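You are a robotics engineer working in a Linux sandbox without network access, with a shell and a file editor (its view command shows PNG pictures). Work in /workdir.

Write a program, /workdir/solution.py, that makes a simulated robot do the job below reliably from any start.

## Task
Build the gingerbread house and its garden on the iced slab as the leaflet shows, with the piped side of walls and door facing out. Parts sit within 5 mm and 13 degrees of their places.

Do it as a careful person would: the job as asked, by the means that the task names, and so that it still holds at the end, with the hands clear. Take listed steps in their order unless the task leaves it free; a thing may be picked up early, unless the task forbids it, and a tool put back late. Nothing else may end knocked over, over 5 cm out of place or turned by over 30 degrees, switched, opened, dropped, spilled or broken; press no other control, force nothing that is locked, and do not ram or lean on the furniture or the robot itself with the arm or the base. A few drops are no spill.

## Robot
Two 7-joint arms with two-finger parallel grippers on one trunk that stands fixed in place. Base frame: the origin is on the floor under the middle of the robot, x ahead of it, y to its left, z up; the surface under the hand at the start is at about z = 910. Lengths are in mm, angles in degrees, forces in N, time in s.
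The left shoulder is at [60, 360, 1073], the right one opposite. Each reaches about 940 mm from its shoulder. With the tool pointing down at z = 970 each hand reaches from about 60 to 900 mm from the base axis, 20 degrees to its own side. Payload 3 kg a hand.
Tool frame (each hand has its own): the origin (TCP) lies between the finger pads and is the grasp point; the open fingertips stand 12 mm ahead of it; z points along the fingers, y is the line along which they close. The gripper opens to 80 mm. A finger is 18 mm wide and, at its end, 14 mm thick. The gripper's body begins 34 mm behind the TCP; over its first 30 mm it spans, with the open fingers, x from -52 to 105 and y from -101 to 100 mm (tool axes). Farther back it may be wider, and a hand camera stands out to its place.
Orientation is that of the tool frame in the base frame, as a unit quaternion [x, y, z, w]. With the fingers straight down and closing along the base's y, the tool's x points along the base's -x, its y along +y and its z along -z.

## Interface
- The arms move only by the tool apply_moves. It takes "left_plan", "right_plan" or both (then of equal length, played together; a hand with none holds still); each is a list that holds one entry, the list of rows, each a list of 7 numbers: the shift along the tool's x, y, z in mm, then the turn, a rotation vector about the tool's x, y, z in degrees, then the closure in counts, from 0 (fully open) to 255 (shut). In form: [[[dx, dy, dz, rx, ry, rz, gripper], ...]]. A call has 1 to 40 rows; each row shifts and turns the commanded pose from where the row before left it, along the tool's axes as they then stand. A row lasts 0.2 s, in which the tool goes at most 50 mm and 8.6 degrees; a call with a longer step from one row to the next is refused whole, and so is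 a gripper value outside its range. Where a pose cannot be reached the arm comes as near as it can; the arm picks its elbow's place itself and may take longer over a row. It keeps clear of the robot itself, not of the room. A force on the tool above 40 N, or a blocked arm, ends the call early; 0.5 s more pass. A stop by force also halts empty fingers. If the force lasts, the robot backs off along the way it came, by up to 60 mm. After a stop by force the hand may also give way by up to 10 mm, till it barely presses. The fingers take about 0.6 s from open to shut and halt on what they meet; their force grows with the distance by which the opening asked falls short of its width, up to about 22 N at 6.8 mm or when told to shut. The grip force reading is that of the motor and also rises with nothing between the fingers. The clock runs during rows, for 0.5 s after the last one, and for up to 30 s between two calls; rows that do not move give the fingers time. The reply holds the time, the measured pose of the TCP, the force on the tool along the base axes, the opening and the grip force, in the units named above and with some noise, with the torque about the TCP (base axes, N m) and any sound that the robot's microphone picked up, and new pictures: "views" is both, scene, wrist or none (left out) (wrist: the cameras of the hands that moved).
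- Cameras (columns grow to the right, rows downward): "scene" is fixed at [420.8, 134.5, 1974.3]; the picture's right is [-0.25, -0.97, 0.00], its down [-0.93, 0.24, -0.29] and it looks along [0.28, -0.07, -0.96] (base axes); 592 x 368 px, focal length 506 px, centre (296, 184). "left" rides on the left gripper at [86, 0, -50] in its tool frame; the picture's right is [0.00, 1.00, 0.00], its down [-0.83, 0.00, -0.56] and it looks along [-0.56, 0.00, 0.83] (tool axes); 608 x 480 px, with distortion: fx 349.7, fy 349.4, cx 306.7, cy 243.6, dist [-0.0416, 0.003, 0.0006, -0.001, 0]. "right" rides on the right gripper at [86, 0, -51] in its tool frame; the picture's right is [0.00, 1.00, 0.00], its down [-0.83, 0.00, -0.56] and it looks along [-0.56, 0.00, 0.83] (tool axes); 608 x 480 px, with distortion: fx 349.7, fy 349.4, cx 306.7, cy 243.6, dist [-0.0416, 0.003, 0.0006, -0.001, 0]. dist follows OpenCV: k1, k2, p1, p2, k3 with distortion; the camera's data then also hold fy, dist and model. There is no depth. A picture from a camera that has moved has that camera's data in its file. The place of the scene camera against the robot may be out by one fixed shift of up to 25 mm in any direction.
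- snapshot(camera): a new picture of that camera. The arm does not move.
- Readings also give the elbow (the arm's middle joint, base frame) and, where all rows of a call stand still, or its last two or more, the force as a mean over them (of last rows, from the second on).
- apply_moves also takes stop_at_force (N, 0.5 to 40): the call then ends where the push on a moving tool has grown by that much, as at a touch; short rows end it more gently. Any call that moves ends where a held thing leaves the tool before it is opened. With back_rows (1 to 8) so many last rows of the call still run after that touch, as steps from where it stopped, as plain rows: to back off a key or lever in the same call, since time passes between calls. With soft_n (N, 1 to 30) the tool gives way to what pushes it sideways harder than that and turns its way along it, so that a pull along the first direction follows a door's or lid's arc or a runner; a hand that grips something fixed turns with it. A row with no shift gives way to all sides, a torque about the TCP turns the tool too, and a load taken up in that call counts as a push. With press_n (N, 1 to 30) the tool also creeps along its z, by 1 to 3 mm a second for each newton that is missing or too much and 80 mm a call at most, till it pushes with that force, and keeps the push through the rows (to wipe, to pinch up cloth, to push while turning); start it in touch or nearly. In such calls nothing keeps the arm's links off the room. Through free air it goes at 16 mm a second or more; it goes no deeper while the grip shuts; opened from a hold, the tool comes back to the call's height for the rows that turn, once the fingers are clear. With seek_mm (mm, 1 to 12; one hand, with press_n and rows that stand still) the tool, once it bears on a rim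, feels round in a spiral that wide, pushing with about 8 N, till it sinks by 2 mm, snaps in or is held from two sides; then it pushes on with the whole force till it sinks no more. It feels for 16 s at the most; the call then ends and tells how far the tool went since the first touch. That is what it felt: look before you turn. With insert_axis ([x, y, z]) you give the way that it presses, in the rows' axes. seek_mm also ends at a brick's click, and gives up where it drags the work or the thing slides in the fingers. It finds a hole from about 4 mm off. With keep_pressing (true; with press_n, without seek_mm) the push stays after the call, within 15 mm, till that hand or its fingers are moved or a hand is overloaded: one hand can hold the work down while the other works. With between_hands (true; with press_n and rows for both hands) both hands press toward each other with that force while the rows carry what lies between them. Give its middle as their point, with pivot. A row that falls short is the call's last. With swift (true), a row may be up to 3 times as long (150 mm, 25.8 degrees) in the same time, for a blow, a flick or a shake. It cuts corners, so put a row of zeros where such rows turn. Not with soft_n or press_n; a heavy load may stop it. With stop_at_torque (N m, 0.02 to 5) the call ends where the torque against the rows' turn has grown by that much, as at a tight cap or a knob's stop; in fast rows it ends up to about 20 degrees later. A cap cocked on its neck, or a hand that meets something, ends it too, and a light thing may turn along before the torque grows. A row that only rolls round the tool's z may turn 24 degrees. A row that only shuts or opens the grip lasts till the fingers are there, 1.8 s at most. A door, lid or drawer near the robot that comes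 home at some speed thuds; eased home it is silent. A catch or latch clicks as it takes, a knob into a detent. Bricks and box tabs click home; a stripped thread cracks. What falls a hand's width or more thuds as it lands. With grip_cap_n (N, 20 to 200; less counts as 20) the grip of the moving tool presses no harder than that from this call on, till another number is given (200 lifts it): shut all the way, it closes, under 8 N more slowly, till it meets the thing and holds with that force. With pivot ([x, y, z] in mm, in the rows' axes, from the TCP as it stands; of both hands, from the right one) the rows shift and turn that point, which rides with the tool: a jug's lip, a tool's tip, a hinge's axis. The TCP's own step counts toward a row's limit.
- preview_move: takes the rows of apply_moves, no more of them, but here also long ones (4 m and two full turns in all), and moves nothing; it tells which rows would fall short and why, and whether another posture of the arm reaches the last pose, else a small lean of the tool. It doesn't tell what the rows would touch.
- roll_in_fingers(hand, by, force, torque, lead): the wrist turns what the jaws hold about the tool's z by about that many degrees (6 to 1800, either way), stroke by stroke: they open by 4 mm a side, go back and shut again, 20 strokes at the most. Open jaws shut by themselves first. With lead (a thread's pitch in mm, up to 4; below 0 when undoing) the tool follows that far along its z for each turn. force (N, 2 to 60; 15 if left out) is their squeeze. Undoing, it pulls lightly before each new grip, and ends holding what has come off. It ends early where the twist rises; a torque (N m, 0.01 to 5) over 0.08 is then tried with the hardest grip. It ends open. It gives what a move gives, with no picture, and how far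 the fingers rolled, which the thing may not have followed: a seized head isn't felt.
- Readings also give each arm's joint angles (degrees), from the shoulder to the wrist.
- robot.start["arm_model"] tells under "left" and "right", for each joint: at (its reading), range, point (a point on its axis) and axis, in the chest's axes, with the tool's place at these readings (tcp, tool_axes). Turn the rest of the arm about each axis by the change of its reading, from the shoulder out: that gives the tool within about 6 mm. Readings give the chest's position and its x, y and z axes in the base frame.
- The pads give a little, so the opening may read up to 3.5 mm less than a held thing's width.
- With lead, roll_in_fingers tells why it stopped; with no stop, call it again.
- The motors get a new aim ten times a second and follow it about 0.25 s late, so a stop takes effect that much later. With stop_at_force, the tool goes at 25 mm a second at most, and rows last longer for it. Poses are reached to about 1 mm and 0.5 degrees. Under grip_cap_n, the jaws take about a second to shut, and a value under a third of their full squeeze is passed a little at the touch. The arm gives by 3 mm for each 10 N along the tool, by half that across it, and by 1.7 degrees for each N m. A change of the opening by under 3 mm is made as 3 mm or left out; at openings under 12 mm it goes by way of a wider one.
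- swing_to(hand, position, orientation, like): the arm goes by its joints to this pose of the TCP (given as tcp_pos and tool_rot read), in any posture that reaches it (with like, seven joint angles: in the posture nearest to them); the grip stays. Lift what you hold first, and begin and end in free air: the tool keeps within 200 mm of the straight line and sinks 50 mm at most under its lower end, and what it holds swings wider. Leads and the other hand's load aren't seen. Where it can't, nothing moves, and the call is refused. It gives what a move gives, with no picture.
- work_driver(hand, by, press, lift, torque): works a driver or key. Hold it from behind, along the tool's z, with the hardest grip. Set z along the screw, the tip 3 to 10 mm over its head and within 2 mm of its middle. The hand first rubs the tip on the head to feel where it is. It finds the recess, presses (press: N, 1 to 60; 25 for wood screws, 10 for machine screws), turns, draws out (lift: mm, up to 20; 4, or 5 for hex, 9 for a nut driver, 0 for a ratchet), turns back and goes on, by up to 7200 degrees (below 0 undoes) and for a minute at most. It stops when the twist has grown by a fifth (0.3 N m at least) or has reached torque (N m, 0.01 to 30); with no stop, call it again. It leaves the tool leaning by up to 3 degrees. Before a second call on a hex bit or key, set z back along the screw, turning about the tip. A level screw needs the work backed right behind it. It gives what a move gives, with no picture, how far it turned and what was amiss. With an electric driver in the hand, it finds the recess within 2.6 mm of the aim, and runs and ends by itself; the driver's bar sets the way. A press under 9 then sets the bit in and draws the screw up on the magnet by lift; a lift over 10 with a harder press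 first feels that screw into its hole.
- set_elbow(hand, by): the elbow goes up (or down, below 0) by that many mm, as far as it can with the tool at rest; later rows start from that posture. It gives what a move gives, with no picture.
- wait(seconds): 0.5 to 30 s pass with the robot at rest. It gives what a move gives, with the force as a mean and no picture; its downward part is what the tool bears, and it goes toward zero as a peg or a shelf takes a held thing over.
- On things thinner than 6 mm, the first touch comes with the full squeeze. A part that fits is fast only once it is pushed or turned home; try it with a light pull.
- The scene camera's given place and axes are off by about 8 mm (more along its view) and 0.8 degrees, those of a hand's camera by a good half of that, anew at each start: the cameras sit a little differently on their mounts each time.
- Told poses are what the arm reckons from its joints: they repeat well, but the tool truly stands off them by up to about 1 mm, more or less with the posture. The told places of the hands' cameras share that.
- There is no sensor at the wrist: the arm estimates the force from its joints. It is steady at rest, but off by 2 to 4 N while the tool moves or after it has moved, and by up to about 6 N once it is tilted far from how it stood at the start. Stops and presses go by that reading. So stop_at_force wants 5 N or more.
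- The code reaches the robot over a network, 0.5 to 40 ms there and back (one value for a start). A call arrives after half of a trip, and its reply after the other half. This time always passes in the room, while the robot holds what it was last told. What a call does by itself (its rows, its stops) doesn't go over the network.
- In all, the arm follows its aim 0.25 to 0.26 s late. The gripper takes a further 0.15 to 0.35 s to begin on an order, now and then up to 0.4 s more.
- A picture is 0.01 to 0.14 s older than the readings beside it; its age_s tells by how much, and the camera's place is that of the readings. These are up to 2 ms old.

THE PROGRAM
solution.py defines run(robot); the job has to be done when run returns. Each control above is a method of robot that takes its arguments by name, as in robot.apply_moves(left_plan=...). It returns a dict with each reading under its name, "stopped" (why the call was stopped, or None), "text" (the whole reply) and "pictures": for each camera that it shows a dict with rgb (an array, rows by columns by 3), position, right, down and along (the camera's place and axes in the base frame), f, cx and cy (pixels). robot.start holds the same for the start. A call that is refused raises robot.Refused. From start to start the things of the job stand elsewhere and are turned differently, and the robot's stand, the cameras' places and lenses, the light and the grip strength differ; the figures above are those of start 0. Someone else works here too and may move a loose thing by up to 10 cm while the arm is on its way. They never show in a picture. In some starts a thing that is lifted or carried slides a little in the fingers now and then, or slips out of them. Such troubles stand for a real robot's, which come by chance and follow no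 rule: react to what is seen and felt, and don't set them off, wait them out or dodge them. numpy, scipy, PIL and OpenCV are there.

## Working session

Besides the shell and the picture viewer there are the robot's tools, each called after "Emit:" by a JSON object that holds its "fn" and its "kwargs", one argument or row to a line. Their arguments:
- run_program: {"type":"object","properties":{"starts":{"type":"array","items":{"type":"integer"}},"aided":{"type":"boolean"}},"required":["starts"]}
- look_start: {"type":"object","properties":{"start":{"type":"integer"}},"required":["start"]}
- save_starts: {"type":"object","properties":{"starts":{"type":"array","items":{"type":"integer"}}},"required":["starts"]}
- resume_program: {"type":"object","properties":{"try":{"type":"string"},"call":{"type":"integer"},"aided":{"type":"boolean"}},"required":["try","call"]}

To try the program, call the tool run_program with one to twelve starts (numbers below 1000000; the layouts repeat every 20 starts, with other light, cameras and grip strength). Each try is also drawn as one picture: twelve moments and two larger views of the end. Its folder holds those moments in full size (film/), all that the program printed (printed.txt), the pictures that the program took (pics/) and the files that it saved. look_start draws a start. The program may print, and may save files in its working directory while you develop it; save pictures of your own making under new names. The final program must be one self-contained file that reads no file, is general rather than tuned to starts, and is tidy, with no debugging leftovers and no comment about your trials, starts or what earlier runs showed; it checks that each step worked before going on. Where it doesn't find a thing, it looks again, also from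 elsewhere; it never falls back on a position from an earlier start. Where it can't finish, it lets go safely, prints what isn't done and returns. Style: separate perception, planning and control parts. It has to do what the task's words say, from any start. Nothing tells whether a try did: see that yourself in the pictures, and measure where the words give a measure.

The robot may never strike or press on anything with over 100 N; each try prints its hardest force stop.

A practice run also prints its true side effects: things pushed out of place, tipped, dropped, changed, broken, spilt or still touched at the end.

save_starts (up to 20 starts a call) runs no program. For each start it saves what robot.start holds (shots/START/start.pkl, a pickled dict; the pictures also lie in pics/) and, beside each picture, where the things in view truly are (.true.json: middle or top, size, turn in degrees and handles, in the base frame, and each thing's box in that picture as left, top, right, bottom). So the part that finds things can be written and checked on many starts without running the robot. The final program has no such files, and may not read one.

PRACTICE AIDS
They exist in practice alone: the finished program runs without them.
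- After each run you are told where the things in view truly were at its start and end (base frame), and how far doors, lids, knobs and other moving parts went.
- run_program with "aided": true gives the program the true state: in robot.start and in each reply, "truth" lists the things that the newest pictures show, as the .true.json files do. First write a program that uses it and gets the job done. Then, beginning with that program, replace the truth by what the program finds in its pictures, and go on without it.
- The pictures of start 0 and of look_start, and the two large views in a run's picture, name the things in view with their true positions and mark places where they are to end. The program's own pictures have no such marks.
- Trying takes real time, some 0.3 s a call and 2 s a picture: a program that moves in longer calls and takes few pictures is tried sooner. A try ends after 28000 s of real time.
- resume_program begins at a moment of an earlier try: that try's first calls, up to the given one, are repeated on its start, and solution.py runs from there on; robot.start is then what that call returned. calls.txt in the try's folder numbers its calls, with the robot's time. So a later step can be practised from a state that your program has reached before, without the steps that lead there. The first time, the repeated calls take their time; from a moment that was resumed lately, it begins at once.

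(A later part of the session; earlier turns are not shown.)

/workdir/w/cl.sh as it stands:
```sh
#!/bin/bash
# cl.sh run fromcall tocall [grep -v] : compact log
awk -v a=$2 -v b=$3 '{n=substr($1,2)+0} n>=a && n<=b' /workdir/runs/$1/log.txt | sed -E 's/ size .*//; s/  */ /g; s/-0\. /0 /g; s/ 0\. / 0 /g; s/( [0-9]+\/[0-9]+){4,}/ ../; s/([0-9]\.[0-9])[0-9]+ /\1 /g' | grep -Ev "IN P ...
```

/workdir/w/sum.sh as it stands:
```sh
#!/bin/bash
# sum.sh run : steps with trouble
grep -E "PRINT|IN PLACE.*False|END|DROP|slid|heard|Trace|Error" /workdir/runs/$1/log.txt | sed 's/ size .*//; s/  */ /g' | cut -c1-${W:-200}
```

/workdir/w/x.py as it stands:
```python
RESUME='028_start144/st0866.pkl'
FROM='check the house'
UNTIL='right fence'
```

Emit:
{"fn": "run_program", "kwargs": {
  "starts": [150,151,152,153],
  "aided": true
}}

```text
start 150: the program ran to its end; ended at 2624 s after 1532 calls; force stops 0; side effects: none; picture: runs/036_start150/film.png
truly, at the start (base frame, mm): iced cake slab middle [787.0, 28.0, 919.0], turned -93.0 degrees; plain gable wall middle [831.0, 401.0, 968.0], turned -85.0 degrees; star gable wall middle [786.0, 397.0, 968.0], turned -85.0 degrees; gingerbread side wall middle [742.0, 393.0, 950.0], turned -85.0 degrees; gingerbread roof panel middle [825.0, -180.0, 944.0], turned -90.0 degrees; gingerbread fence middle [652.0, 385.0, 941.0], turned -85.0 degrees; peppermint stick middle [717.0, -175.0, 953.0], turned -90.0 degrees; gingerbread side wall middle [697.0, 389.0, 950.0], turned -85.0 degrees; gingerbread roof panel middle [825.0, -265.0, 944.0], turned -90.0 degrees; gingerbread fence middle [607.0, 380.0, 941.0], turned -85.0 degrees; peppermint stick middle [717.0, -225.0, 953.0], turned -90.0 degrees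; wafer roll middle [573.0, -404.0, 916.0], turned 17.0 degrees; chocolate door middle [694.0, 253.0, 947.0], turned -85.0 degrees; gingerbread chimney middle [717.0, -355.0, 977.0], turned -90.0 degrees; green tree biscuit middle [844.0, 267.0, 956.0], turned -85.0 degrees; white tree biscuit middle [769.0, 260.0, 961.0], turned -85.0 degrees
truly, at the end (base frame, mm): iced cake slab middle [773.0, 40.0, 919.0], turned -89.0 degrees; plain gable wall middle [859.0, 41.0, 966.0], turned -89.0 degrees; star gable wall middle [775.0, 39.0, 966.0], turned -89.0 degrees; gingerbread roof panel middle [816.0, 80.0, 1003.0], turned -89.0 degrees; gingerbread fence middle [668.0, 111.0, 939.0], turned 91.0 degrees; peppermint stick middle [669.0, 64.0, 951.0], turned -70.0 degrees; gingerbread side wall middle [818.0, -6.0, 948.0], turned 1.0 degrees; gingerbread roof panel middle [819.0, 0.0, 1003.0], turned -89.0 degrees; gingerbread fence middle [670.0, -36.0, 939.0], turned -89.0 degrees; peppermint stick middle [670.0, 12.0, 951.0], turned -62.0 degrees; wafer roll middle [817.0, 40.0, 1014.0], turned 91.0 degrees; chocolate door middle [764.0, 40.0, 945.0], turned -89.0 degrees; gingerbread chimney middle [829.0, -46.0, 975.0], turned 1.0 degrees; green tree biscuit middle [735.0, 133.0, 954.0], turned -89.0 degrees; white tree biscuit middle [735.0, 132.0, 959.0], turned 1.0 degrees; red gumdrop middle [722.0, -1.0, 932.0], turned -154.0 degrees
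16 prints; ['The house and its garden stand.']

start 151: the program ran to its end; ended at 2843 s after 1476 calls; force stops 0; side effects: none; picture: runs/036_start151/film.png
truly, at the start (base frame, mm): iced cake slab middle [672.0, 137.0, 919.0], turned -90.0 degrees; plain gable wall middle [799.0, 525.0, 968.0], turned -91.0 degrees; star gable wall middle [754.0, 526.0, 968.0], turned -91.0 degrees; gingerbread side wall middle [709.0, 528.0, 950.0], turned -91.0 degrees; gingerbread roof panel middle [764.0, -89.0, 944.0], turned -93.0 degrees; gingerbread fence middle [619.0, 530.0, 941.0], turned -91.0 degrees; peppermint stick middle [656.0, -78.0, 953.0], turned -93.0 degrees; gingerbread side wall middle [664.0, 529.0, 950.0], turned -91.0 degrees; gingerbread roof panel middle [760.0, -174.0, 944.0], turned -93.0 degrees; gingerbread fence middle [574.0, 531.0, 941.0], turned -91.0 degrees; peppermint stick middle [654.0, -128.0, 953.0], turned -93.0 degrees; wafer roll middle [698.0, 19.0, 934.0], turned 93.0 degrees; chocolate door middle [645.0, 394.0, 947.0], turned -91.0 degrees; gingerbread chimney middle [647.0, -258.0, 977.0], turned -93.0 degrees; green tree biscuit middle [795.0, 390.0, 956.0], turned -91.0 degrees; white tree biscuit middle [720.0, 392.0, 961.0], turned -91.0 degrees
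truly, at the end (base frame, mm): iced cake slab middle [672.0, 137.0, 919.0], turned -90.0 degrees; plain gable wall middle [759.0, 137.0, 966.0], turned -90.0 degrees; star gable wall middle [674.0, 137.0, 966.0], turned -90.0 degrees; gingerbread roof panel middle [716.0, 177.0, 1003.0], turned -90.0 degrees; gingerbread fence middle [626.0, 540.0, 941.0], turned -90.0 degrees; peppermint stick middle [657.0, -79.0, 953.0], turned -93.0 degrees; gingerbread roof panel middle [716.0, 97.0, 1003.0], turned 90.0 degrees; gingerbread fence middle [581.0, 540.0, 941.0], turned -90.0 degrees; peppermint stick middle [654.0, -129.0, 953.0], turned -93.0 degrees; wafer roll middle [717.0, 137.0, 1014.0], turned 90.0 degrees; chocolate door middle [625.0, 419.0, 933.0], turned -82.0 degrees; gingerbread chimney middle [727.0, 51.0, 975.0], turned 90.0 degrees; green tree biscuit middle [637.0, 232.0, 954.0], turned -90.0 degrees; red gumdrop middle [619.0, 97.0, 932.0], turned -156.0 degrees; green gumdrop middle [577.0, -161.0, 934.0], turned -151.0 degrees; yellow gumdrop middle [578.0, -238.0, 934.0], turned 75.0 degrees
41 prints; FAILED FAILED FAILED FAILED FAILED FAILED ['FAILED']

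start 152: the program ran to its end; ended at 2421 s after 1398 calls; force stops 0; side effects: none; picture: runs/036_start152/film.png
truly, at the start (base frame, mm): iced cake slab middle [752.0, -18.0, 919.0], turned -94.0 degrees; plain gable wall middle [842.0, 372.0, 968.0], turned -93.0 degrees; star gable wall middle [797.0, 374.0, 968.0], turned -93.0 degrees; gingerbread side wall middle [752.0, 377.0, 950.0], turned -93.0 degrees; gingerbread roof panel middle [825.0, -230.0, 944.0], turned -90.0 degrees; gingerbread fence middle [662.0, 381.0, 941.0], turned -93.0 degrees; peppermint stick middle [717.0, -225.0, 953.0], turned -90.0 degrees; gingerbread side wall middle [707.0, 379.0, 950.0], turned -93.0 degrees; gingerbread roof panel middle [825.0, -315.0, 944.0], turned -90.0 degrees; gingerbread fence middle [617.0, 384.0, 941.0], turned -93.0 degrees; peppermint stick middle [717.0, -275.0, 953.0], turned -90.0 degrees; wafer roll middle [706.0, -497.0, 916.0], turned -96.0 degrees; chocolate door middle [685.0, 245.0, 947.0], turned -93.0 degrees; gingerbread chimney middle [717.0, -405.0, 977.0], turned -90.0 degrees; green tree biscuit middle [834.0, 237.0, 956.0], turned -93.0 degrees; white tree biscuit middle [760.0, 241.0, 961.0], turned -93.0 degrees
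truly, at the end (base frame, mm): iced cake slab middle [739.0, -2.0, 919.0], turned -94.0 degrees; plain gable wall middle [826.0, -7.0, 966.0], turned 86.0 degrees; star gable wall middle [742.0, -2.0, 966.0], turned -94.0 degrees; gingerbread side wall middle [787.0, 42.0, 948.0], turned 176.0 degrees; gingerbread roof panel middle [869.0, -104.0, 935.0], turned -156.0 degrees; gingerbread fence middle [641.0, 79.0, 939.0], turned -94.0 degrees; peppermint stick middle [638.0, 32.0, 951.0], turned 139.0 degrees; gingerbread side wall middle [780.0, -51.0, 948.0], turned -4.0 degrees; gingerbread roof panel middle [780.0, -44.0, 1003.0], turned -94.0 degrees; gingerbread fence middle [630.0, -68.0, 939.0], turned 86.0 degrees; peppermint stick middle [634.0, -20.0, 951.0], turned -173.0 degrees; wafer roll middle [785.0, -4.0, 1014.0], turned 86.0 degrees; chocolate door middle [731.0, -1.0, 945.0], turned -94.0 degrees; gingerbread chimney middle [787.0, -91.0, 975.0], turned -94.0 degrees; green tree biscuit middle [711.0, 95.0, 954.0], turned -93.0 degrees; white tree biscuit middle [711.0, 95.0, 959.0], turned -4.0 degrees
20 prints; FAILED ['The house and its garden stand.']

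start 153: the program ran to its end; ended at 2577 s after 1425 calls; force stops 0; side effects: none; picture: runs/036_start153/film.png
truly, at the start (base frame, mm): iced cake slab middle [743.0, 97.0, 919.0], turned -91.0 degrees; plain gable wall middle [819.0, 472.0, 968.0], turned -83.0 degrees; star gable wall middle [774.0, 467.0, 968.0], turned -83.0 degrees; gingerbread side wall middle [729.0, 462.0, 950.0], turned -83.0 degrees; gingerbread roof panel middle [833.0, -117.0, 944.0], turned -87.0 degrees; gingerbread fence middle [640.0, 451.0, 941.0], turned -83.0 degrees; peppermint stick middle [725.0, -117.0, 953.0], turned -87.0 degrees; gingerbread side wall middle [685.0, 456.0, 950.0], turned -83.0 degrees; gingerbread roof panel middle [838.0, -202.0, 944.0], turned -87.0 degrees; gingerbread fence middle [595.0, 446.0, 941.0], turned -83.0 degrees; peppermint stick middle [728.0, -167.0, 953.0], turned -87.0 degrees; wafer roll middle [901.0, -323.0, 928.0], turned 143.0 degrees; chocolate door middle [686.0, 321.0, 947.0], turned -83.0 degrees; gingerbread chimney middle [734.0, -297.0, 977.0], turned -87.0 degrees; green tree biscuit middle [835.0, 338.0, 956.0], turned -83.0 degrees; white tree biscuit middle [760.0, 329.0, 961.0], turned -83.0 degrees
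truly, at the end (base frame, mm): iced cake slab middle [731.0, 95.0, 919.0], turned -91.0 degrees; plain gable wall middle [818.0, 93.0, 966.0], turned -91.0 degrees; star gable wall middle [734.0, 95.0, 966.0], turned -91.0 degrees; gingerbread side wall middle [776.0, 140.0, 948.0], turned 179.0 degrees; gingerbread roof panel middle [776.0, 134.0, 1003.0], turned 89.0 degrees; gingerbread fence middle [628.0, 171.0, 939.0], turned -91.0 degrees; peppermint stick middle [627.0, 123.0, 951.0], turned 62.0 degrees; gingerbread side wall middle [775.0, 48.0, 948.0], turned -1.0 degrees; gingerbread roof panel middle [775.0, 54.0, 1003.0], turned -91.0 degrees; gingerbread fence middle [626.0, 23.0, 939.0], turned 89.0 degrees; peppermint stick middle [627.0, 71.0, 951.0], turned -27.0 degrees; wafer roll middle [776.0, 94.0, 1014.0], turned 89.0 degrees; chocolate door middle [690.0, 250.0, 925.0], turned 0.0 degrees; gingerbread chimney middle [785.0, 8.0, 975.0], turned 89.0 degrees; green tree biscuit middle [697.0, 190.0, 954.0], turned -91.0 degrees; white tree biscuit middle [697.0, 189.0, 959.0], turned -1.0 degrees
19 prints; FAILED ['The house and its garden stand.']
```

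```bash
cd /workdir/w; for s in 150 151 152 153; do echo "== $s"; W=150 ./sum.sh 036_start$s | grep -v "forced drop\|slipped out of the\|slid " ; done
```

```text
== 150
[0 0s] DROPS {'chimney': 241, 'left roof panel': 137, 'wafer roll': 94, 'green tree': 234, 'green gumdrop': 194, 'right fence': 126, 'left stick': 71}
[430 110s] DROP at [ 721.27 -208.87 1054. ]
[644 158s] DROP at [ 793.16 -107.55 1051.73]
[645 158s] TEXT ['heard: thud']
[771 205s] DROP at [ 591.39 -348.05 967.12]
[871 231s] DROP at [ 694.28 169.2 1012.4 ]
[1002 294s] PRINT Setback (set in the red gumdrop): it is no longer where it was.
[1099 326s] DROP at [ 616.52 -164.75 970.9 ]
[1258 389s] DROP at [622.92 275.74 979.3 ]
[1391 430s] DROP at [ 713.42 -160.08 991.4 ]
[1532 500s] PRINT The house and its garden stand.
[1532 500s] END 2624.0
== 151
[0 0s] DROPS {'door': 167, 'right roof panel': 159, 'wafer roll': 136, 'white tree': 185, 'green gumdrop': 215, 'right fence': 204, 'left stick': 65}
[77 63s] DROP at [674.5 -31.61 990.61]
[160 82s] PRINT Setback (ready the wafer roll): the left arm did not arrive (stopped in row 7 (left hand): the arm was blocked; the commanded pose is 
[174 88s] PRINT Setback (ready the wafer roll): the fingers met something on their way to it.
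[174 88s] PRINT FAILED ready the wafer roll
[204 93s] PRINT Setback (ready the red gumdrop): the right arm did not arrive (out of reach).
[234 97s] PRINT Setback (ready the red gumdrop): the right arm did not arrive (out of reach).
[264 101s] PRINT Setback (ready the red gumdrop): the right arm did not arrive (out of reach).
[264 101s] PRINT FAILED ready the red gumdrop
[573 161s] PRINT Setback (set in the door): it is no longer where it was.
[681 275s] PRINT Setback (set in the door): no hand can take it as it lies.
[709 306s] PRINT Setback (set in the door): no hand can take it as it lies.
[709 306s] PRINT FAILED set in the door
[728 310s] DROP at [ 752.12 -130.96 982.88]
[995 394s] DROP at [ 705.05 341.21 1002.04]
[1087 450s] PRINT Setback (set in the white tree): the fingers find no hold on it.
[1216 485s] PRINT Setback (lowering the red gumdrop): the left arm did not arrive (out of reach).
[1222 487s] PRINT Setback (lowering the red gumdrop): the left arm did not arrive (out of reach).
[1232 487s] PRINT Setback (set in the red gumdrop): it does not go in as it is held.
[1277 511s] PRINT Setback (lowering the red gumdrop): the left arm did not arrive (out of reach).
[1283 512s] PRINT Setback (lowering the red gumdrop): the left arm did not arrive (out of reach).
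[1293 512s] PRINT Setback (set in the red gumdrop): it does not go in as it is held.
[1342 536s] PRINT Setback (lowering the red gumdrop): the left arm did not arrive (out of reach).
[1394 544s] PRINT Setback (lowering the green gumdrop): the left arm did not arrive (out of reach).
[1396 545s] PRINT Setback (lowering the green gumdrop): the left arm did not arrive (out of reach).
[1400 545s] DROP at [ 576.41 -160.93 962.33]
[1405 545s] PRINT Setback (set in the green gumdrop): it does not go in as it is held.
[1414 547s] PRINT Setback (set in the green gumdrop): the left arm did not arrive (out of reach).
[1423 550s] PRINT Setback (set in the green gumdrop): the left arm did not arrive (out of reach).
[1423 550s] PRINT FAILED set in the green gumdrop
[1442 554s] PRINT Setback (lowering the yellow gumdrop): the left arm did not arrive (out of reach).
[1444 555s] PRINT Setback (lowering the yellow gumdrop): the left arm did not arrive (out of reach).
[1454 555s] PRINT Setback (set in the yellow gumdrop): it does not go in as it is held.
[1464 558s] PRINT Setback (set in the yellow gumdrop): the left arm did not arrive (out of reach).
[1473 561s] PRINT Setback (set in the yellow gumdrop): the left arm did not arrive (out of reach).
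[1473 561s] PRINT FAILED set in the yellow gumdrop
[1474 561s] PRINT Setback (check the house): the left arm did not arrive (out of reach).
[1475 561s] PRINT Setback (check the house): the left arm did not arrive (out of reach).
[1476 561s] PRINT Setback (check the house): the left arm did not arrive (out of reach).
[1476 561s] PRINT FAILED check the house
[1476 561s] END 2843.1
== 152
[0 0s] DROPS {'chimney': 87, 'left roof panel': 259, 'wafer roll': 86, 'white tree': 60, 'red gumdrop': 243, 'right fence': 178, 'left stick': 185}
[67 56s] DROP at [ 630.63 -320.74 963.3 ]
[338 110s] DROP at [ 715.34 -364.84 1015.1 ]
[538 156s] DROP at [ 741.17 -50.2 1055.64]
[588 209s] PRINT Setback (set in the left roof panel): the fingers met something on their way to it.
[622 234s] PRINT Setback (set in the left roof panel): the fingers met something on their way to it.
[622 234s] PRINT FAILED set in the left roof panel
[647 240s] DROP at [ 705.35 -469.96 967.17]
[697 263s] PRINT Setback (lowering the wafer roll): the right arm did not arrive (out of reach).
[704 264s] PRINT Setback (lowering the wafer roll): the right arm did not arrive (out of reach).
[716 264s] PRINT Setback (set in the wafer roll): it does not go in as it is held.
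[866 304s] DROP at [749.51 228.14 999. ]
[1129 400s] DROP at [619.87 306.36 984.37]
[1266 444s] PRINT Setback (lowering the left stick): the right hand has lost its hold.
[1398 500s] PRINT The house and its garden stand.
[1398 500s] END 2421.2
== 153
[0 0s] DROPS {'door': 107, 'left roof panel': 192, 'wafer roll': 117, 'white tree': 165, 'green gumdrop': 238, 'left fence': 58, 'left stick': 114}
[297 85s] PRINT Setback (set in the chimney): it is no longer where it was.
[390 113s] DROP at [670.68 237.5 985.38]
[434 161s] PRINT Setback (set in the door): it is no longer where it was.
[464 187s] PRINT Setback (set in the door): it is no longer where it was.
[464 187s] PRINT FAILED set in the door
[527 198s] DROP at [ 615.97 164.27 1021.61]
[632 234s] DROP at [ 870.69 -239.57 970.09]
[656 242s] IN PLACE left side wall False [6.4 2.56] [ 2.01 -2.47 -5.55] belief-truth [ 2.55 -3.26 -5.55]
[827 321s] DROP at [ 730.04 278.09 1004.54]
[985 361s] DROP at [638.45 13.67 974.94]
[1200 430s] DROP at [638.87 416.01 979.8 ]
[1291 466s] DROP at [715.03 -91.32 994.2 ]
[1425 523s] PRINT The house and its garden stand.
[1425 523s] END 2576.7
```

```bash
cd /workdir/w; W=260 ./cl.sh 036_start151 77 215 "feel.*short 0" | head -60
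```

```text
[77 63s] DROP at [674.5 -31.6 990.61]
[82 63s] holds right False (13,) 79.8 0.1
[82 63s] PRINT Setback (ready the wafer roll): forced drop.
[82 63s] ===== ready the wafer roll
[88 66s] recognise [31, 32, 33] wafer roll 0.7 .. [674.5 -25.0 925.58] x [-0.1 -0.0 -0.98] z [ 0.8 0.4 -0.17] belief-truth [-0.5 -0.0 -0.42]
[88 78s] plan wafer roll | left g3.8 c3.3 gap25 at[12.3 0 59.57] z[ 0.2 0.1 -0.97] | left g3.8 c4.4 gap31 at[12.3 0 59.57] z[-0.3 -0.8 0.31] | right g2.4 c4.4 gap31 at[-7.5 0 32. ] z[ 0.1 0.7 -0.65] | right g2.4 c0.6 gap31 at[-7.5 0 32. ] z[0 0 -1.]
[102 79s] holds left False (13, 0.5) 12.5 0.4
[110 79s] holds left True (13, 0.5) 11.8 1.0
[115 79s] holds left True (13,) 11.9 1.0
[122 80s] measured in hand [ 0.0 0.0 1.2 -0.8 0.9 1.96] belief-truth [-0.3 0.2 0.5 ]
[125 80s] measured in hand [-0.1 0.1 1.4 -0.9 1.2 1.8 ] belief-truth [-0.2 -0.0 0.59]
[134 81s] holds right False (13, 0.5) 12.0 0.2
[142 81s] holds right True (13, 0.5) 11.5 1.3
[147 81s] TEXT ['the left wrist leant on something, up to 19 N']
[148 81s] TEXT ['the left wrist leant on something, up to 11 N', 'stopped in row 7 (left hand): the arm was blocked; the commanded pose is now the measured one']
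[150 81s] TEXT ['the left wrist leant on something, up to 4 N']
[151 81s] TEXT ['the left wrist leant on something, up to 5 N']
[152 81s] TEXT ['the left wrist leant on something, up to 5 N']
[152 81s] holds right True (13,) 11.6 1.3
[153 81s] TEXT ['the left wrist leant on something, up to 6 N']
[154 82s] TEXT ['the left wrist leant on something, up to 8 N']
[155 82s] TEXT ['the left wrist leant on something, up to 8 N']
[156 82s] TEXT ['the left wrist leant on something, up to 7 N']
[157 82s] TEXT ['the left wrist leant on something, up to 7 N']
[158 82s] TEXT ['the left wrist leant on something, up to 7 N']
[159 82s] TEXT ['the left wrist leant on something, up to 7 N']
[160 82s] TEXT ['the left wrist leant on something, up to 8 N']
[160 82s] PRINT Setback (ready the wafer roll): the left arm did not arrive (stopped in row 7 (left hand): the arm was blocked; the commanded pose is now the measured one).
[160 82s] ===== ready the wafer roll
[161 83s] TEXT ['the left wrist leant on something, up to 8 N']
[162 83s] TEXT ['the left wrist leant on something, up to 7 N']
[164 83s] TEXT ['the left wrist leant on something, up to 7 N']
[166 83s] TEXT ['the left wrist leant on something, up to 8 N']
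[167 86s] recognise [39, 40, 41] wafer roll 0.9 .. [428.4 -80.3 916.46] x [-0.2 0 -0.96] z [ 0.0 -1. 0 ] belief-truth [-0.5 -0.3 0.46]
[167 88s] plan wafer roll | right g1.5 c0.6 gap31 at[-7.5 0 56. ] z[0 0 -1.] | right g1.5 c0.6 gap31 at[-7.5 0 56. ] z[0 0 -1.]
[168 88s] TEXT ['the left wrist leant on something, up to 8 N']
[170 88s] TEXT ['the left wrist leant on something, up to 7 N']
[171 88s] TEXT ['the left wrist leant on something, up to 7 N']
[172 88s] TEXT ['the left wrist leant on something, up to 8 N']
[173 88s] TEXT ['the left wrist leant on something, up to 7 N', "stopped in row 8 (right hand): the force on the tool changed by as much as was asked; the commanded pose now lies on the row's line, as far along as the tool got"]
[173 88s] feel right short 4.4 [-1. 0.4 -0.2]
[174 88s] TEXT ['the left wrist leant on something, up to 8 N']
[174 88s] PRINT Setback (ready the wafer roll): the fingers met something on their way to it.
[174 88s] PRINT FAILED ready the wafer roll
[174 88s] ===== ready the red gumdrop
[175 89s] TEXT ['the left wrist leant on something, up to 8 N']
[176 89s] TEXT ['the left wrist leant on something, up to 7 N']
[178 89s] TEXT ['the left wrist leant on something, up to 8 N']
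[180 89s] TEXT ['the left wrist leant on something, up to 8 N']
[181 90s] recognise [43, 44, 45] red gumdrop 0.9 .. [ 514.3 -250.9 920.8 ] x [ 0 0.0 -1. ] z [-0.9 0.1 0 ] 
[181 92s] plan red gumdrop | right g3.8 c2.7 gap39 at[ 6.8 0 15.79] z[ 0.6 -0.0 -0.77] | right g3.8 c1.2 gap39 at[ 6.8 0 15.79] z[ 0.3 0.5 -0.77]
[182 92s] TEXT ['the left wrist leant on something, up to 4 N']
[193 92s] TEXT ['right hand out of reach, approached as far as the arm can: row 26 (row 26: joint 7 at its end (1 is at the shoulder); short by 1.0 mm and 4.0 degrees)', 'the left wrist leant on something, up to 5 N']
[195 93s] TEXT ['right hand out of reach, approached as far as the arm can: row 3 (row 3: joint 7 at its end (1 is at the shoulder); short by 1.0 mm and 4.0 degrees)']
[197 93s] TEXT ['right hand out of reach, approached as far as the arm can: row 2 (row 2: joint 7 at its end (1 is at the shoulder); short by 12.0 mm and 1.0 degrees)']
[199 93s] feel right short 1.2 [-0.9 1.5 -0.8]
[204 93s] PRINT Setback (ready the red gumdrop): the right arm did not arrive (out of reach).
[204 93s] ===== ready the red gumdrop
[213 95s] recognise [47, 48, 49] red gumdrop 0.9 .. [ 513.7 -250.4 920.06] x [ 0 -0.0 1. ] z [-0.9 0.1 0.01] 
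[213 96s] plan red gumdrop | right g3.8 c2.9 gap39 at[ 6.8 0 15.79] z[ 0.6 -0.1 -0.77] | right g3.8 c1.2 gap39 at[ 6.8 0 15.79] z[ 0.3 0.5 -0.77]
```

```bash
cd /workdir/runs/036_start151; m(){ awk -v a=$1 -v b=$2 '$1>=a && $1<=b' moves.txt | sed -E 's/\[[^]]*\]//; s/  */ /g' | cut -c1-150; }; m 116 124; m 142 152; echo; m 182 204;  echo; m 1205 1224; grep -E "^\[(121[0-9]|122[0-2]|147[4-6]) " log.txt | grep TEXT | cut -c1-260
```

```text
116 right 2 [ 389.8 -500.5 1170. ] [-2.1 1.1 -0.7] 79.8 0.0 [ 3 -40 -20 138 -13 80 -10] 
117 left 36 [ 515.5 144.6 1083.9] [ 0.6 -0.3 1. ] 11.9 1.0 [ 14 22 -16 121 85 124 -120] 
118 right 20 [ 510.6 54.4 1193.6] [ 0.2 1.2 -1.9] 79.8 0.1 [ 50 -8 -10 122 52 36 -47] 
119 right 1 [ 510.5 54.3 1193.8] [ 0.9 2.2 -0.7] 30.8 0.1 [ 50 -8 -10 122 52 35 -48] 
120 right 1 [ 510.5 54.3 1193.7] [ 0.8 2.1 -0.8] 30.8 0.0 [ 50 -8 -10 122 52 35 -48] 
123 right 7 [ 516.7 97.9 1154.3] [ 0.7 0.3 -0.6] 30.8 0.1 [ 51 0 -9 119 59 31 -54] 
142 right 1 [ 526.4 141.1 1116.3] [-0.8 1.8 -1.4] 11.5 1.3 [ 52 8 -6 114 66 27 -59] 
143 left 1 [ 515.4 144.9 1083.7] [0.8 0.3 1.7] 17.6 0.2 [ 14 22 -16 121 85 124 -120] 
144 left 1 [ 515.4 144.9 1083.7] [0.7 0.4 1.6] 17.6 0.0 [ 14 22 -16 121 85 124 -120] 
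145 left 1 [ 515.4 144.9 1083.7] [0.7 0.5 1.7] 30.6 0.1 [ 14 22 -16 121 85 124 -120] 
146 left 1 [ 515.4 144.9 1083.7] [0.7 0.4 1.7] 30.6 0.0 [ 14 22 -16 121 85 124 -120] 
147 left 8 [ 537.8 197.4 1064.9] [-1.3 -1. 1.3] 30.6 0.0 [ 9 28 -17 115 82 129 -120] 
148 left 8 [ 557.2 241.7 1048.5] [ 0.3 -0.8 1.1] 30.6 0.0 [ 5 34 -18 109 80 133 -121] stopped in row 7 (left hand): 
149 right 1 [ 526.4 141.1 1116.3] [ 0.2 2.3 -0.3] 11.6 0.7 [ 52 8 -6 114 66 27 -59] 
150 right 1 [ 526.4 141.1 1116.4] [ 0.4 2.3 -0.3] 11.6 1.1 [ 52 8 -6 114 66 27 -59] 
151 right 1 [ 526.4 141.1 1116.4] [ 0.5 2.2 -0.3] 11.6 1.6 [ 52 8 -6 114 66 27 -59] 
152 right 1 [ 526.4 141.1 1116.4] [ 0.3 2.2 -0.4] 11.6 1.3 [ 52 8 -6 114 66 27 -59] 

182 right 27 [ 471.3 -244.9 974.3] [-0.7 0.5 -0.7] 79.8 0.0 [ 19 -17 -9 159 -94 13 -74] 
184 right 1 [ 471.3 -244.9 974.4] [-0.7 0.4 -0.7] 39.4 0.0 [ 19 -17 -9 159 -94 13 -74] 
185 right 1 [ 471.3 -244.9 974.3] [-0.6 0.5 -0.6] 39.4 0.0 [ 19 -17 -9 159 -94 13 -74] 
186 right 5 [ 487.4 -247.8 954.6] [-0.6 1.2 -1.8] 39.4 0.1 [ 19 -10 -10 154 -102 12 -65] 
187 right 9 [ 509.9 -250.4 927.2] [-1.6 2.5 -1.9] 39.4 0.0 [ 19 -2 -11 148 -112 11 -54] 
188 right 1 [ 509.7 -250.5 927.2] [-1.7 2.6 -1.9] 19.3 17.8 [ 19 -2 -11 148 -112 11 -54] 
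189 right 1 [ 509.7 -250.5 927.2] [-1.7 2.5 -2. ] 19.3 18.1 [ 19 -2 -11 148 -112 11 -54] 
190 right 1 [ 509.7 -250.5 927.2] [-1.9 2.4 -1.9] 19.3 18.4 [ 19 -2 -11 148 -112 11 -54] 
191 right 6 [ 509.4 -250.1 947.4] [-0.1 1.3 -1.9] 19.3 18.2 [ 18 -6 -11 150 -105 10 -62] 
192 right 1 [ 509.4 -250.1 947.3] [-0.3 1.3 -1.8] 19.3 18.0 [ 18 -6 -11 150 -105 10 -62] 
193 right 58 [ 533.2 -243.2 986.9] [-1.6 2.2 -1.9] 19.3 17.9 [ 86 -41 -82 149 -88 24 -208] out of reach
194 left 25 [ 389.5 499.8 1169.9] [ 0.2 -0.9 0.6] 30.6 0.0 [ -6 -38 -13 139 -8 79 -15] 
195 right 34 [ 536.1 -242.7 985.5] [-2. 1.8 -0.5] 19.3 18.6 [ 86 -38 -83 148 -88 22 -209] out of reach
196 right 1 [ 535.9 -242.9 985.4] [-2.2 1.9 -0.7] 19.3 18.2 [ 86 -38 -83 148 -88 22 -209] 
197 right 4 [ 537.7 -243.2 990.8] [-1.7 0.5 -3.8] 19.3 17.9 [ 87 -42 -82 148 -89 26 -209] out of reach
198 right 28 [ 510.3 -251.1 947.2] [-0.2 0.8 -3. ] 19.3 17.6 [ 89 -38 -79 154 -108 42 -78] 
199 right 6 [ 508.8 -250. 927.8] [-0.9 1.5 -0.8] 19.3 18.1 [ 93 -38 -84 153 -113 42 -73] 
200 right 1 [ 508.9 -250. 927.8] [-1.1 2.6 -0.6] 26.3 0.1 [ 93 -38 -84 153 -113 42 -73] 
201 right 1 [ 508.9 -250. 927.8] [-1.2 2.5 -0.5] 26.3 0.1 [ 93 -38 -84 153 -113 42 -73] 
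202 right 1 [ 508.9 -250. 927.8] [-1. 2.5 -0.7] 39.4 0.1 [ 93 -38 -84 153 -113 42 -73] 
203 right 1 [ 508.9 -250. 927.8] [-1.1 2.5 -0.5] 39.4 0.1 [ 93 -38 -84 153 -113 42 -73] 
204 right 8 [ 471.8 -245.6 974. ] [-0.5 2.7 -3.3] 39.4 0.1 [ 78 -43 -66 160 -102 47 -81] 

1205 left 9 [ 504.8 -249.7 926.4] [-1.7 -0.6 -2.7] 38.9 0.1 [ 42 39 21 94 -86 46 -70] 
1206 left 1 [ 504.8 -249.7 926.5] [-1.7 -0.6 -2.8] 19.1 18.2 [ 42 39 21 94 -86 46 -70] 
1207 left 1 [ 504.8 -249.7 926.5] [-1.8 -0.6 -2.7] 19.1 18.4 [ 42 39 21 94 -86 46 -70] 
1208 left 1 [ 504.8 -249.7 926.5] [-1.8 -0.5 -2.7] 19.1 17.9 [ 42 39 21 94 -86 46 -70] 
1209 left 5 [ 504.7 -248.4 946.6] [-2.2 0.8 -4.1] 19.1 18.0 [ 41 37 21 95 -85 46 -71] 
1210 left 1 [ 504.7 -248.3 946.4] [-2.3 0.7 -4. ] 19.1 18.0 [ 41 37 21 95 -85 46 -71] 
1211 left 1 [ 504.7 -248.3 946.4] [-2.2 0.8 -4. ] 19.1 18.5 [ 41 37 21 95 -85 46 -71] 
1212 right 21 [ 708.2 -57.7 1125.4] [-3.1 2.3 1.1] 79.7 0.1 [ 34 37 -24 61 34 91 -108] 
1214 left 47 [574.3 -22.9 999. ] [-1.3 1.5 -3.9] 19.1 18.0 [ -14 19 49 122 -90 19 -208] out of reach
1215 right 21 [ 388. -498.4 1169.7] [-2.3 3.5 -0.4] 79.7 0.1 [ 15 -43 -28 138 -19 82 -3] 
1216 left 19 [574.9 -21. 999.3] [-1.4 0.4 -4. ] 19.1 18.2 [ -9 18 43 122 -90 16 -209] out of reach
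1217 left 1 [574.9 -21. 999.2] [-1.6 0.4 -4. ] 19.1 17.5 [ -9 18 43 122 -90 16 -209] 
1218 right 21 [ 706.4 -58.5 1124. ] [-1.7 2.4 0.2] 79.7 0.0 [ 36 37 -28 62 36 92 -109] 
1220 left 19 [575.7 -14. 997.9] [-1.1 -0.5 -3.2] 19.1 18.0 [ 8 14 24 122 -89 10 -209] out of reach
1221 right 21 [ 390.4 -499.8 1168.8] [-2.9 4.3 -1.2] 79.7 0.0 [ 17 -44 -30 138 -20 82 -3] 
1222 left 19 [576.7 -8.6 997.6] [-2. -0.7 -3.3] 19.1 17.8 [ 30 13 -1 122 -90 5 -208] out of reach
1223 left 1 [576.8 -8.3 997.5] [-1.5 -0.6 -3.3] 19.1 17.6 [ 30 13 -1 122 -90 5 -208] 
1224 left 1 [576.8 -8.4 997.5] [-1.6 -0.5 -3.4] 19.1 17.8 [ 30 13 -1 122 -90 5 -208] 
[1214 485s]    TEXT ['left hand out of reach, approached as far as the arm can: row 30 (row 30: joint 7 at its end (1 is at the shoulder); short by 9.0 mm and 5.0 degrees)']
[1216 485s]    TEXT ['left hand out of reach, approached as far as the arm can: row 2 (row 2: joint 7 at its end (1 is at the shoulder); short by 4.0 mm and 2.0 degrees)']
[1220 486s]    TEXT ['left hand out of reach, approached as far as the arm can: row 3 (row 3: joint 7 at its end (1 is at the shoulder); short by 8.0 mm and 4.0 degrees)']
[1222 487s]    TEXT ['left hand out of reach, approached as far as the arm can: row 3 (row 3: joint 7 at its end (1 is at the shoulder); short by 7.0 mm and 4.0 degrees)']
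[1474 561s]    TEXT ['left hand out of reach, approached as far as the arm can: row 1 (row 1: joint 5, 6, 7 at its end (1 is at the shoulder); short by 5.0 mm and 2.0 degrees)']
[1475 561s]    TEXT ['left hand out of reach, approached as far as the arm can: row 1 (row 1: joint 5, 6, 7 at its end (1 is at the shoulder); short by 5.0 mm and 2.0 degrees)']
[1476 561s]    TEXT ['left hand out of reach, approached as far as the arm can: row 1 (row 1: joint 5, 6, 7 at its end (1 is at the shoulder); short by 5.0 mm and 2.0 degrees)']
```

```bash
cd /workdir; ls; wc -l src/*.py; cat w/build.sh; ls w | head -100
```

```text
log.txt
moves.txt
pics
runs
shots
solution.py
src
src_ctx11
src_ctx12
src_ctx3
src_ctx4
src_ctx6
src_ctx8
start0
w
   227 src/a_geometry.py
   289 src/b_kit.py
   350 src/c_vision.py
   544 src/d_planning.py
   261 src/e_control.py
   331 src/f_finding.py
   408 src/g_job.py
  2410 total
#!/bin/bash
cd /workdir
cat src/[a-y]_*.py > solution.py
for x in "$@"; do cat w/$x.py >> solution.py; done
python -c "import ast;ast.parse(open('solution.py').read())" && wc -l solution.py
a.png
b.png
ba.py
ba19.pkl
base.py
bench.pkl
bench.py
bench0.txt
bench1.txt
build.sh
c.png
cam.py
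cl.sh
col.pkl
dbg.py
door.pkl
drop1.py
drops
ds.py
e1.py
e10.py
e11.py
e12.py
e13.py
e14.py
e15.py
e16.py
e17.py
e18.py
e19.py
e2.py
e20.py
e21.py
e22.py
e23.py
e24.py
e25.py
e26.py
e27.py
e3.py
e4.py
e5.py
e6.py
e7.py
e8.py
e9.py
f.sh
fake.py
gains.pkl
gen.txt
he19.pkl
lg.sh
lib.py
m0.txt
m1.txt
m2.txt
m3.txt
mc.py
mc0.txt
mc1.txt
o.txt
o1.txt
o2.txt
ov.py
p19.pkl
rdrop.py
recal.pkl
s0big.png
sc0.png
sc18.png
sc9.png
sheet.py
sub.py
sub.txt
sub2.txt
sum.sh
t1.py
t10.py
t11.py
t12.py
t13.py
t14.py
t15.py
t16.py
t17.py
t18.py
t19.py
t2.py
t20.py
t21.py
t22.py
t23.py
t24.py
t25.py
t26.py
t27.py
t3.py
t30.py
t31.py
t32.py
```

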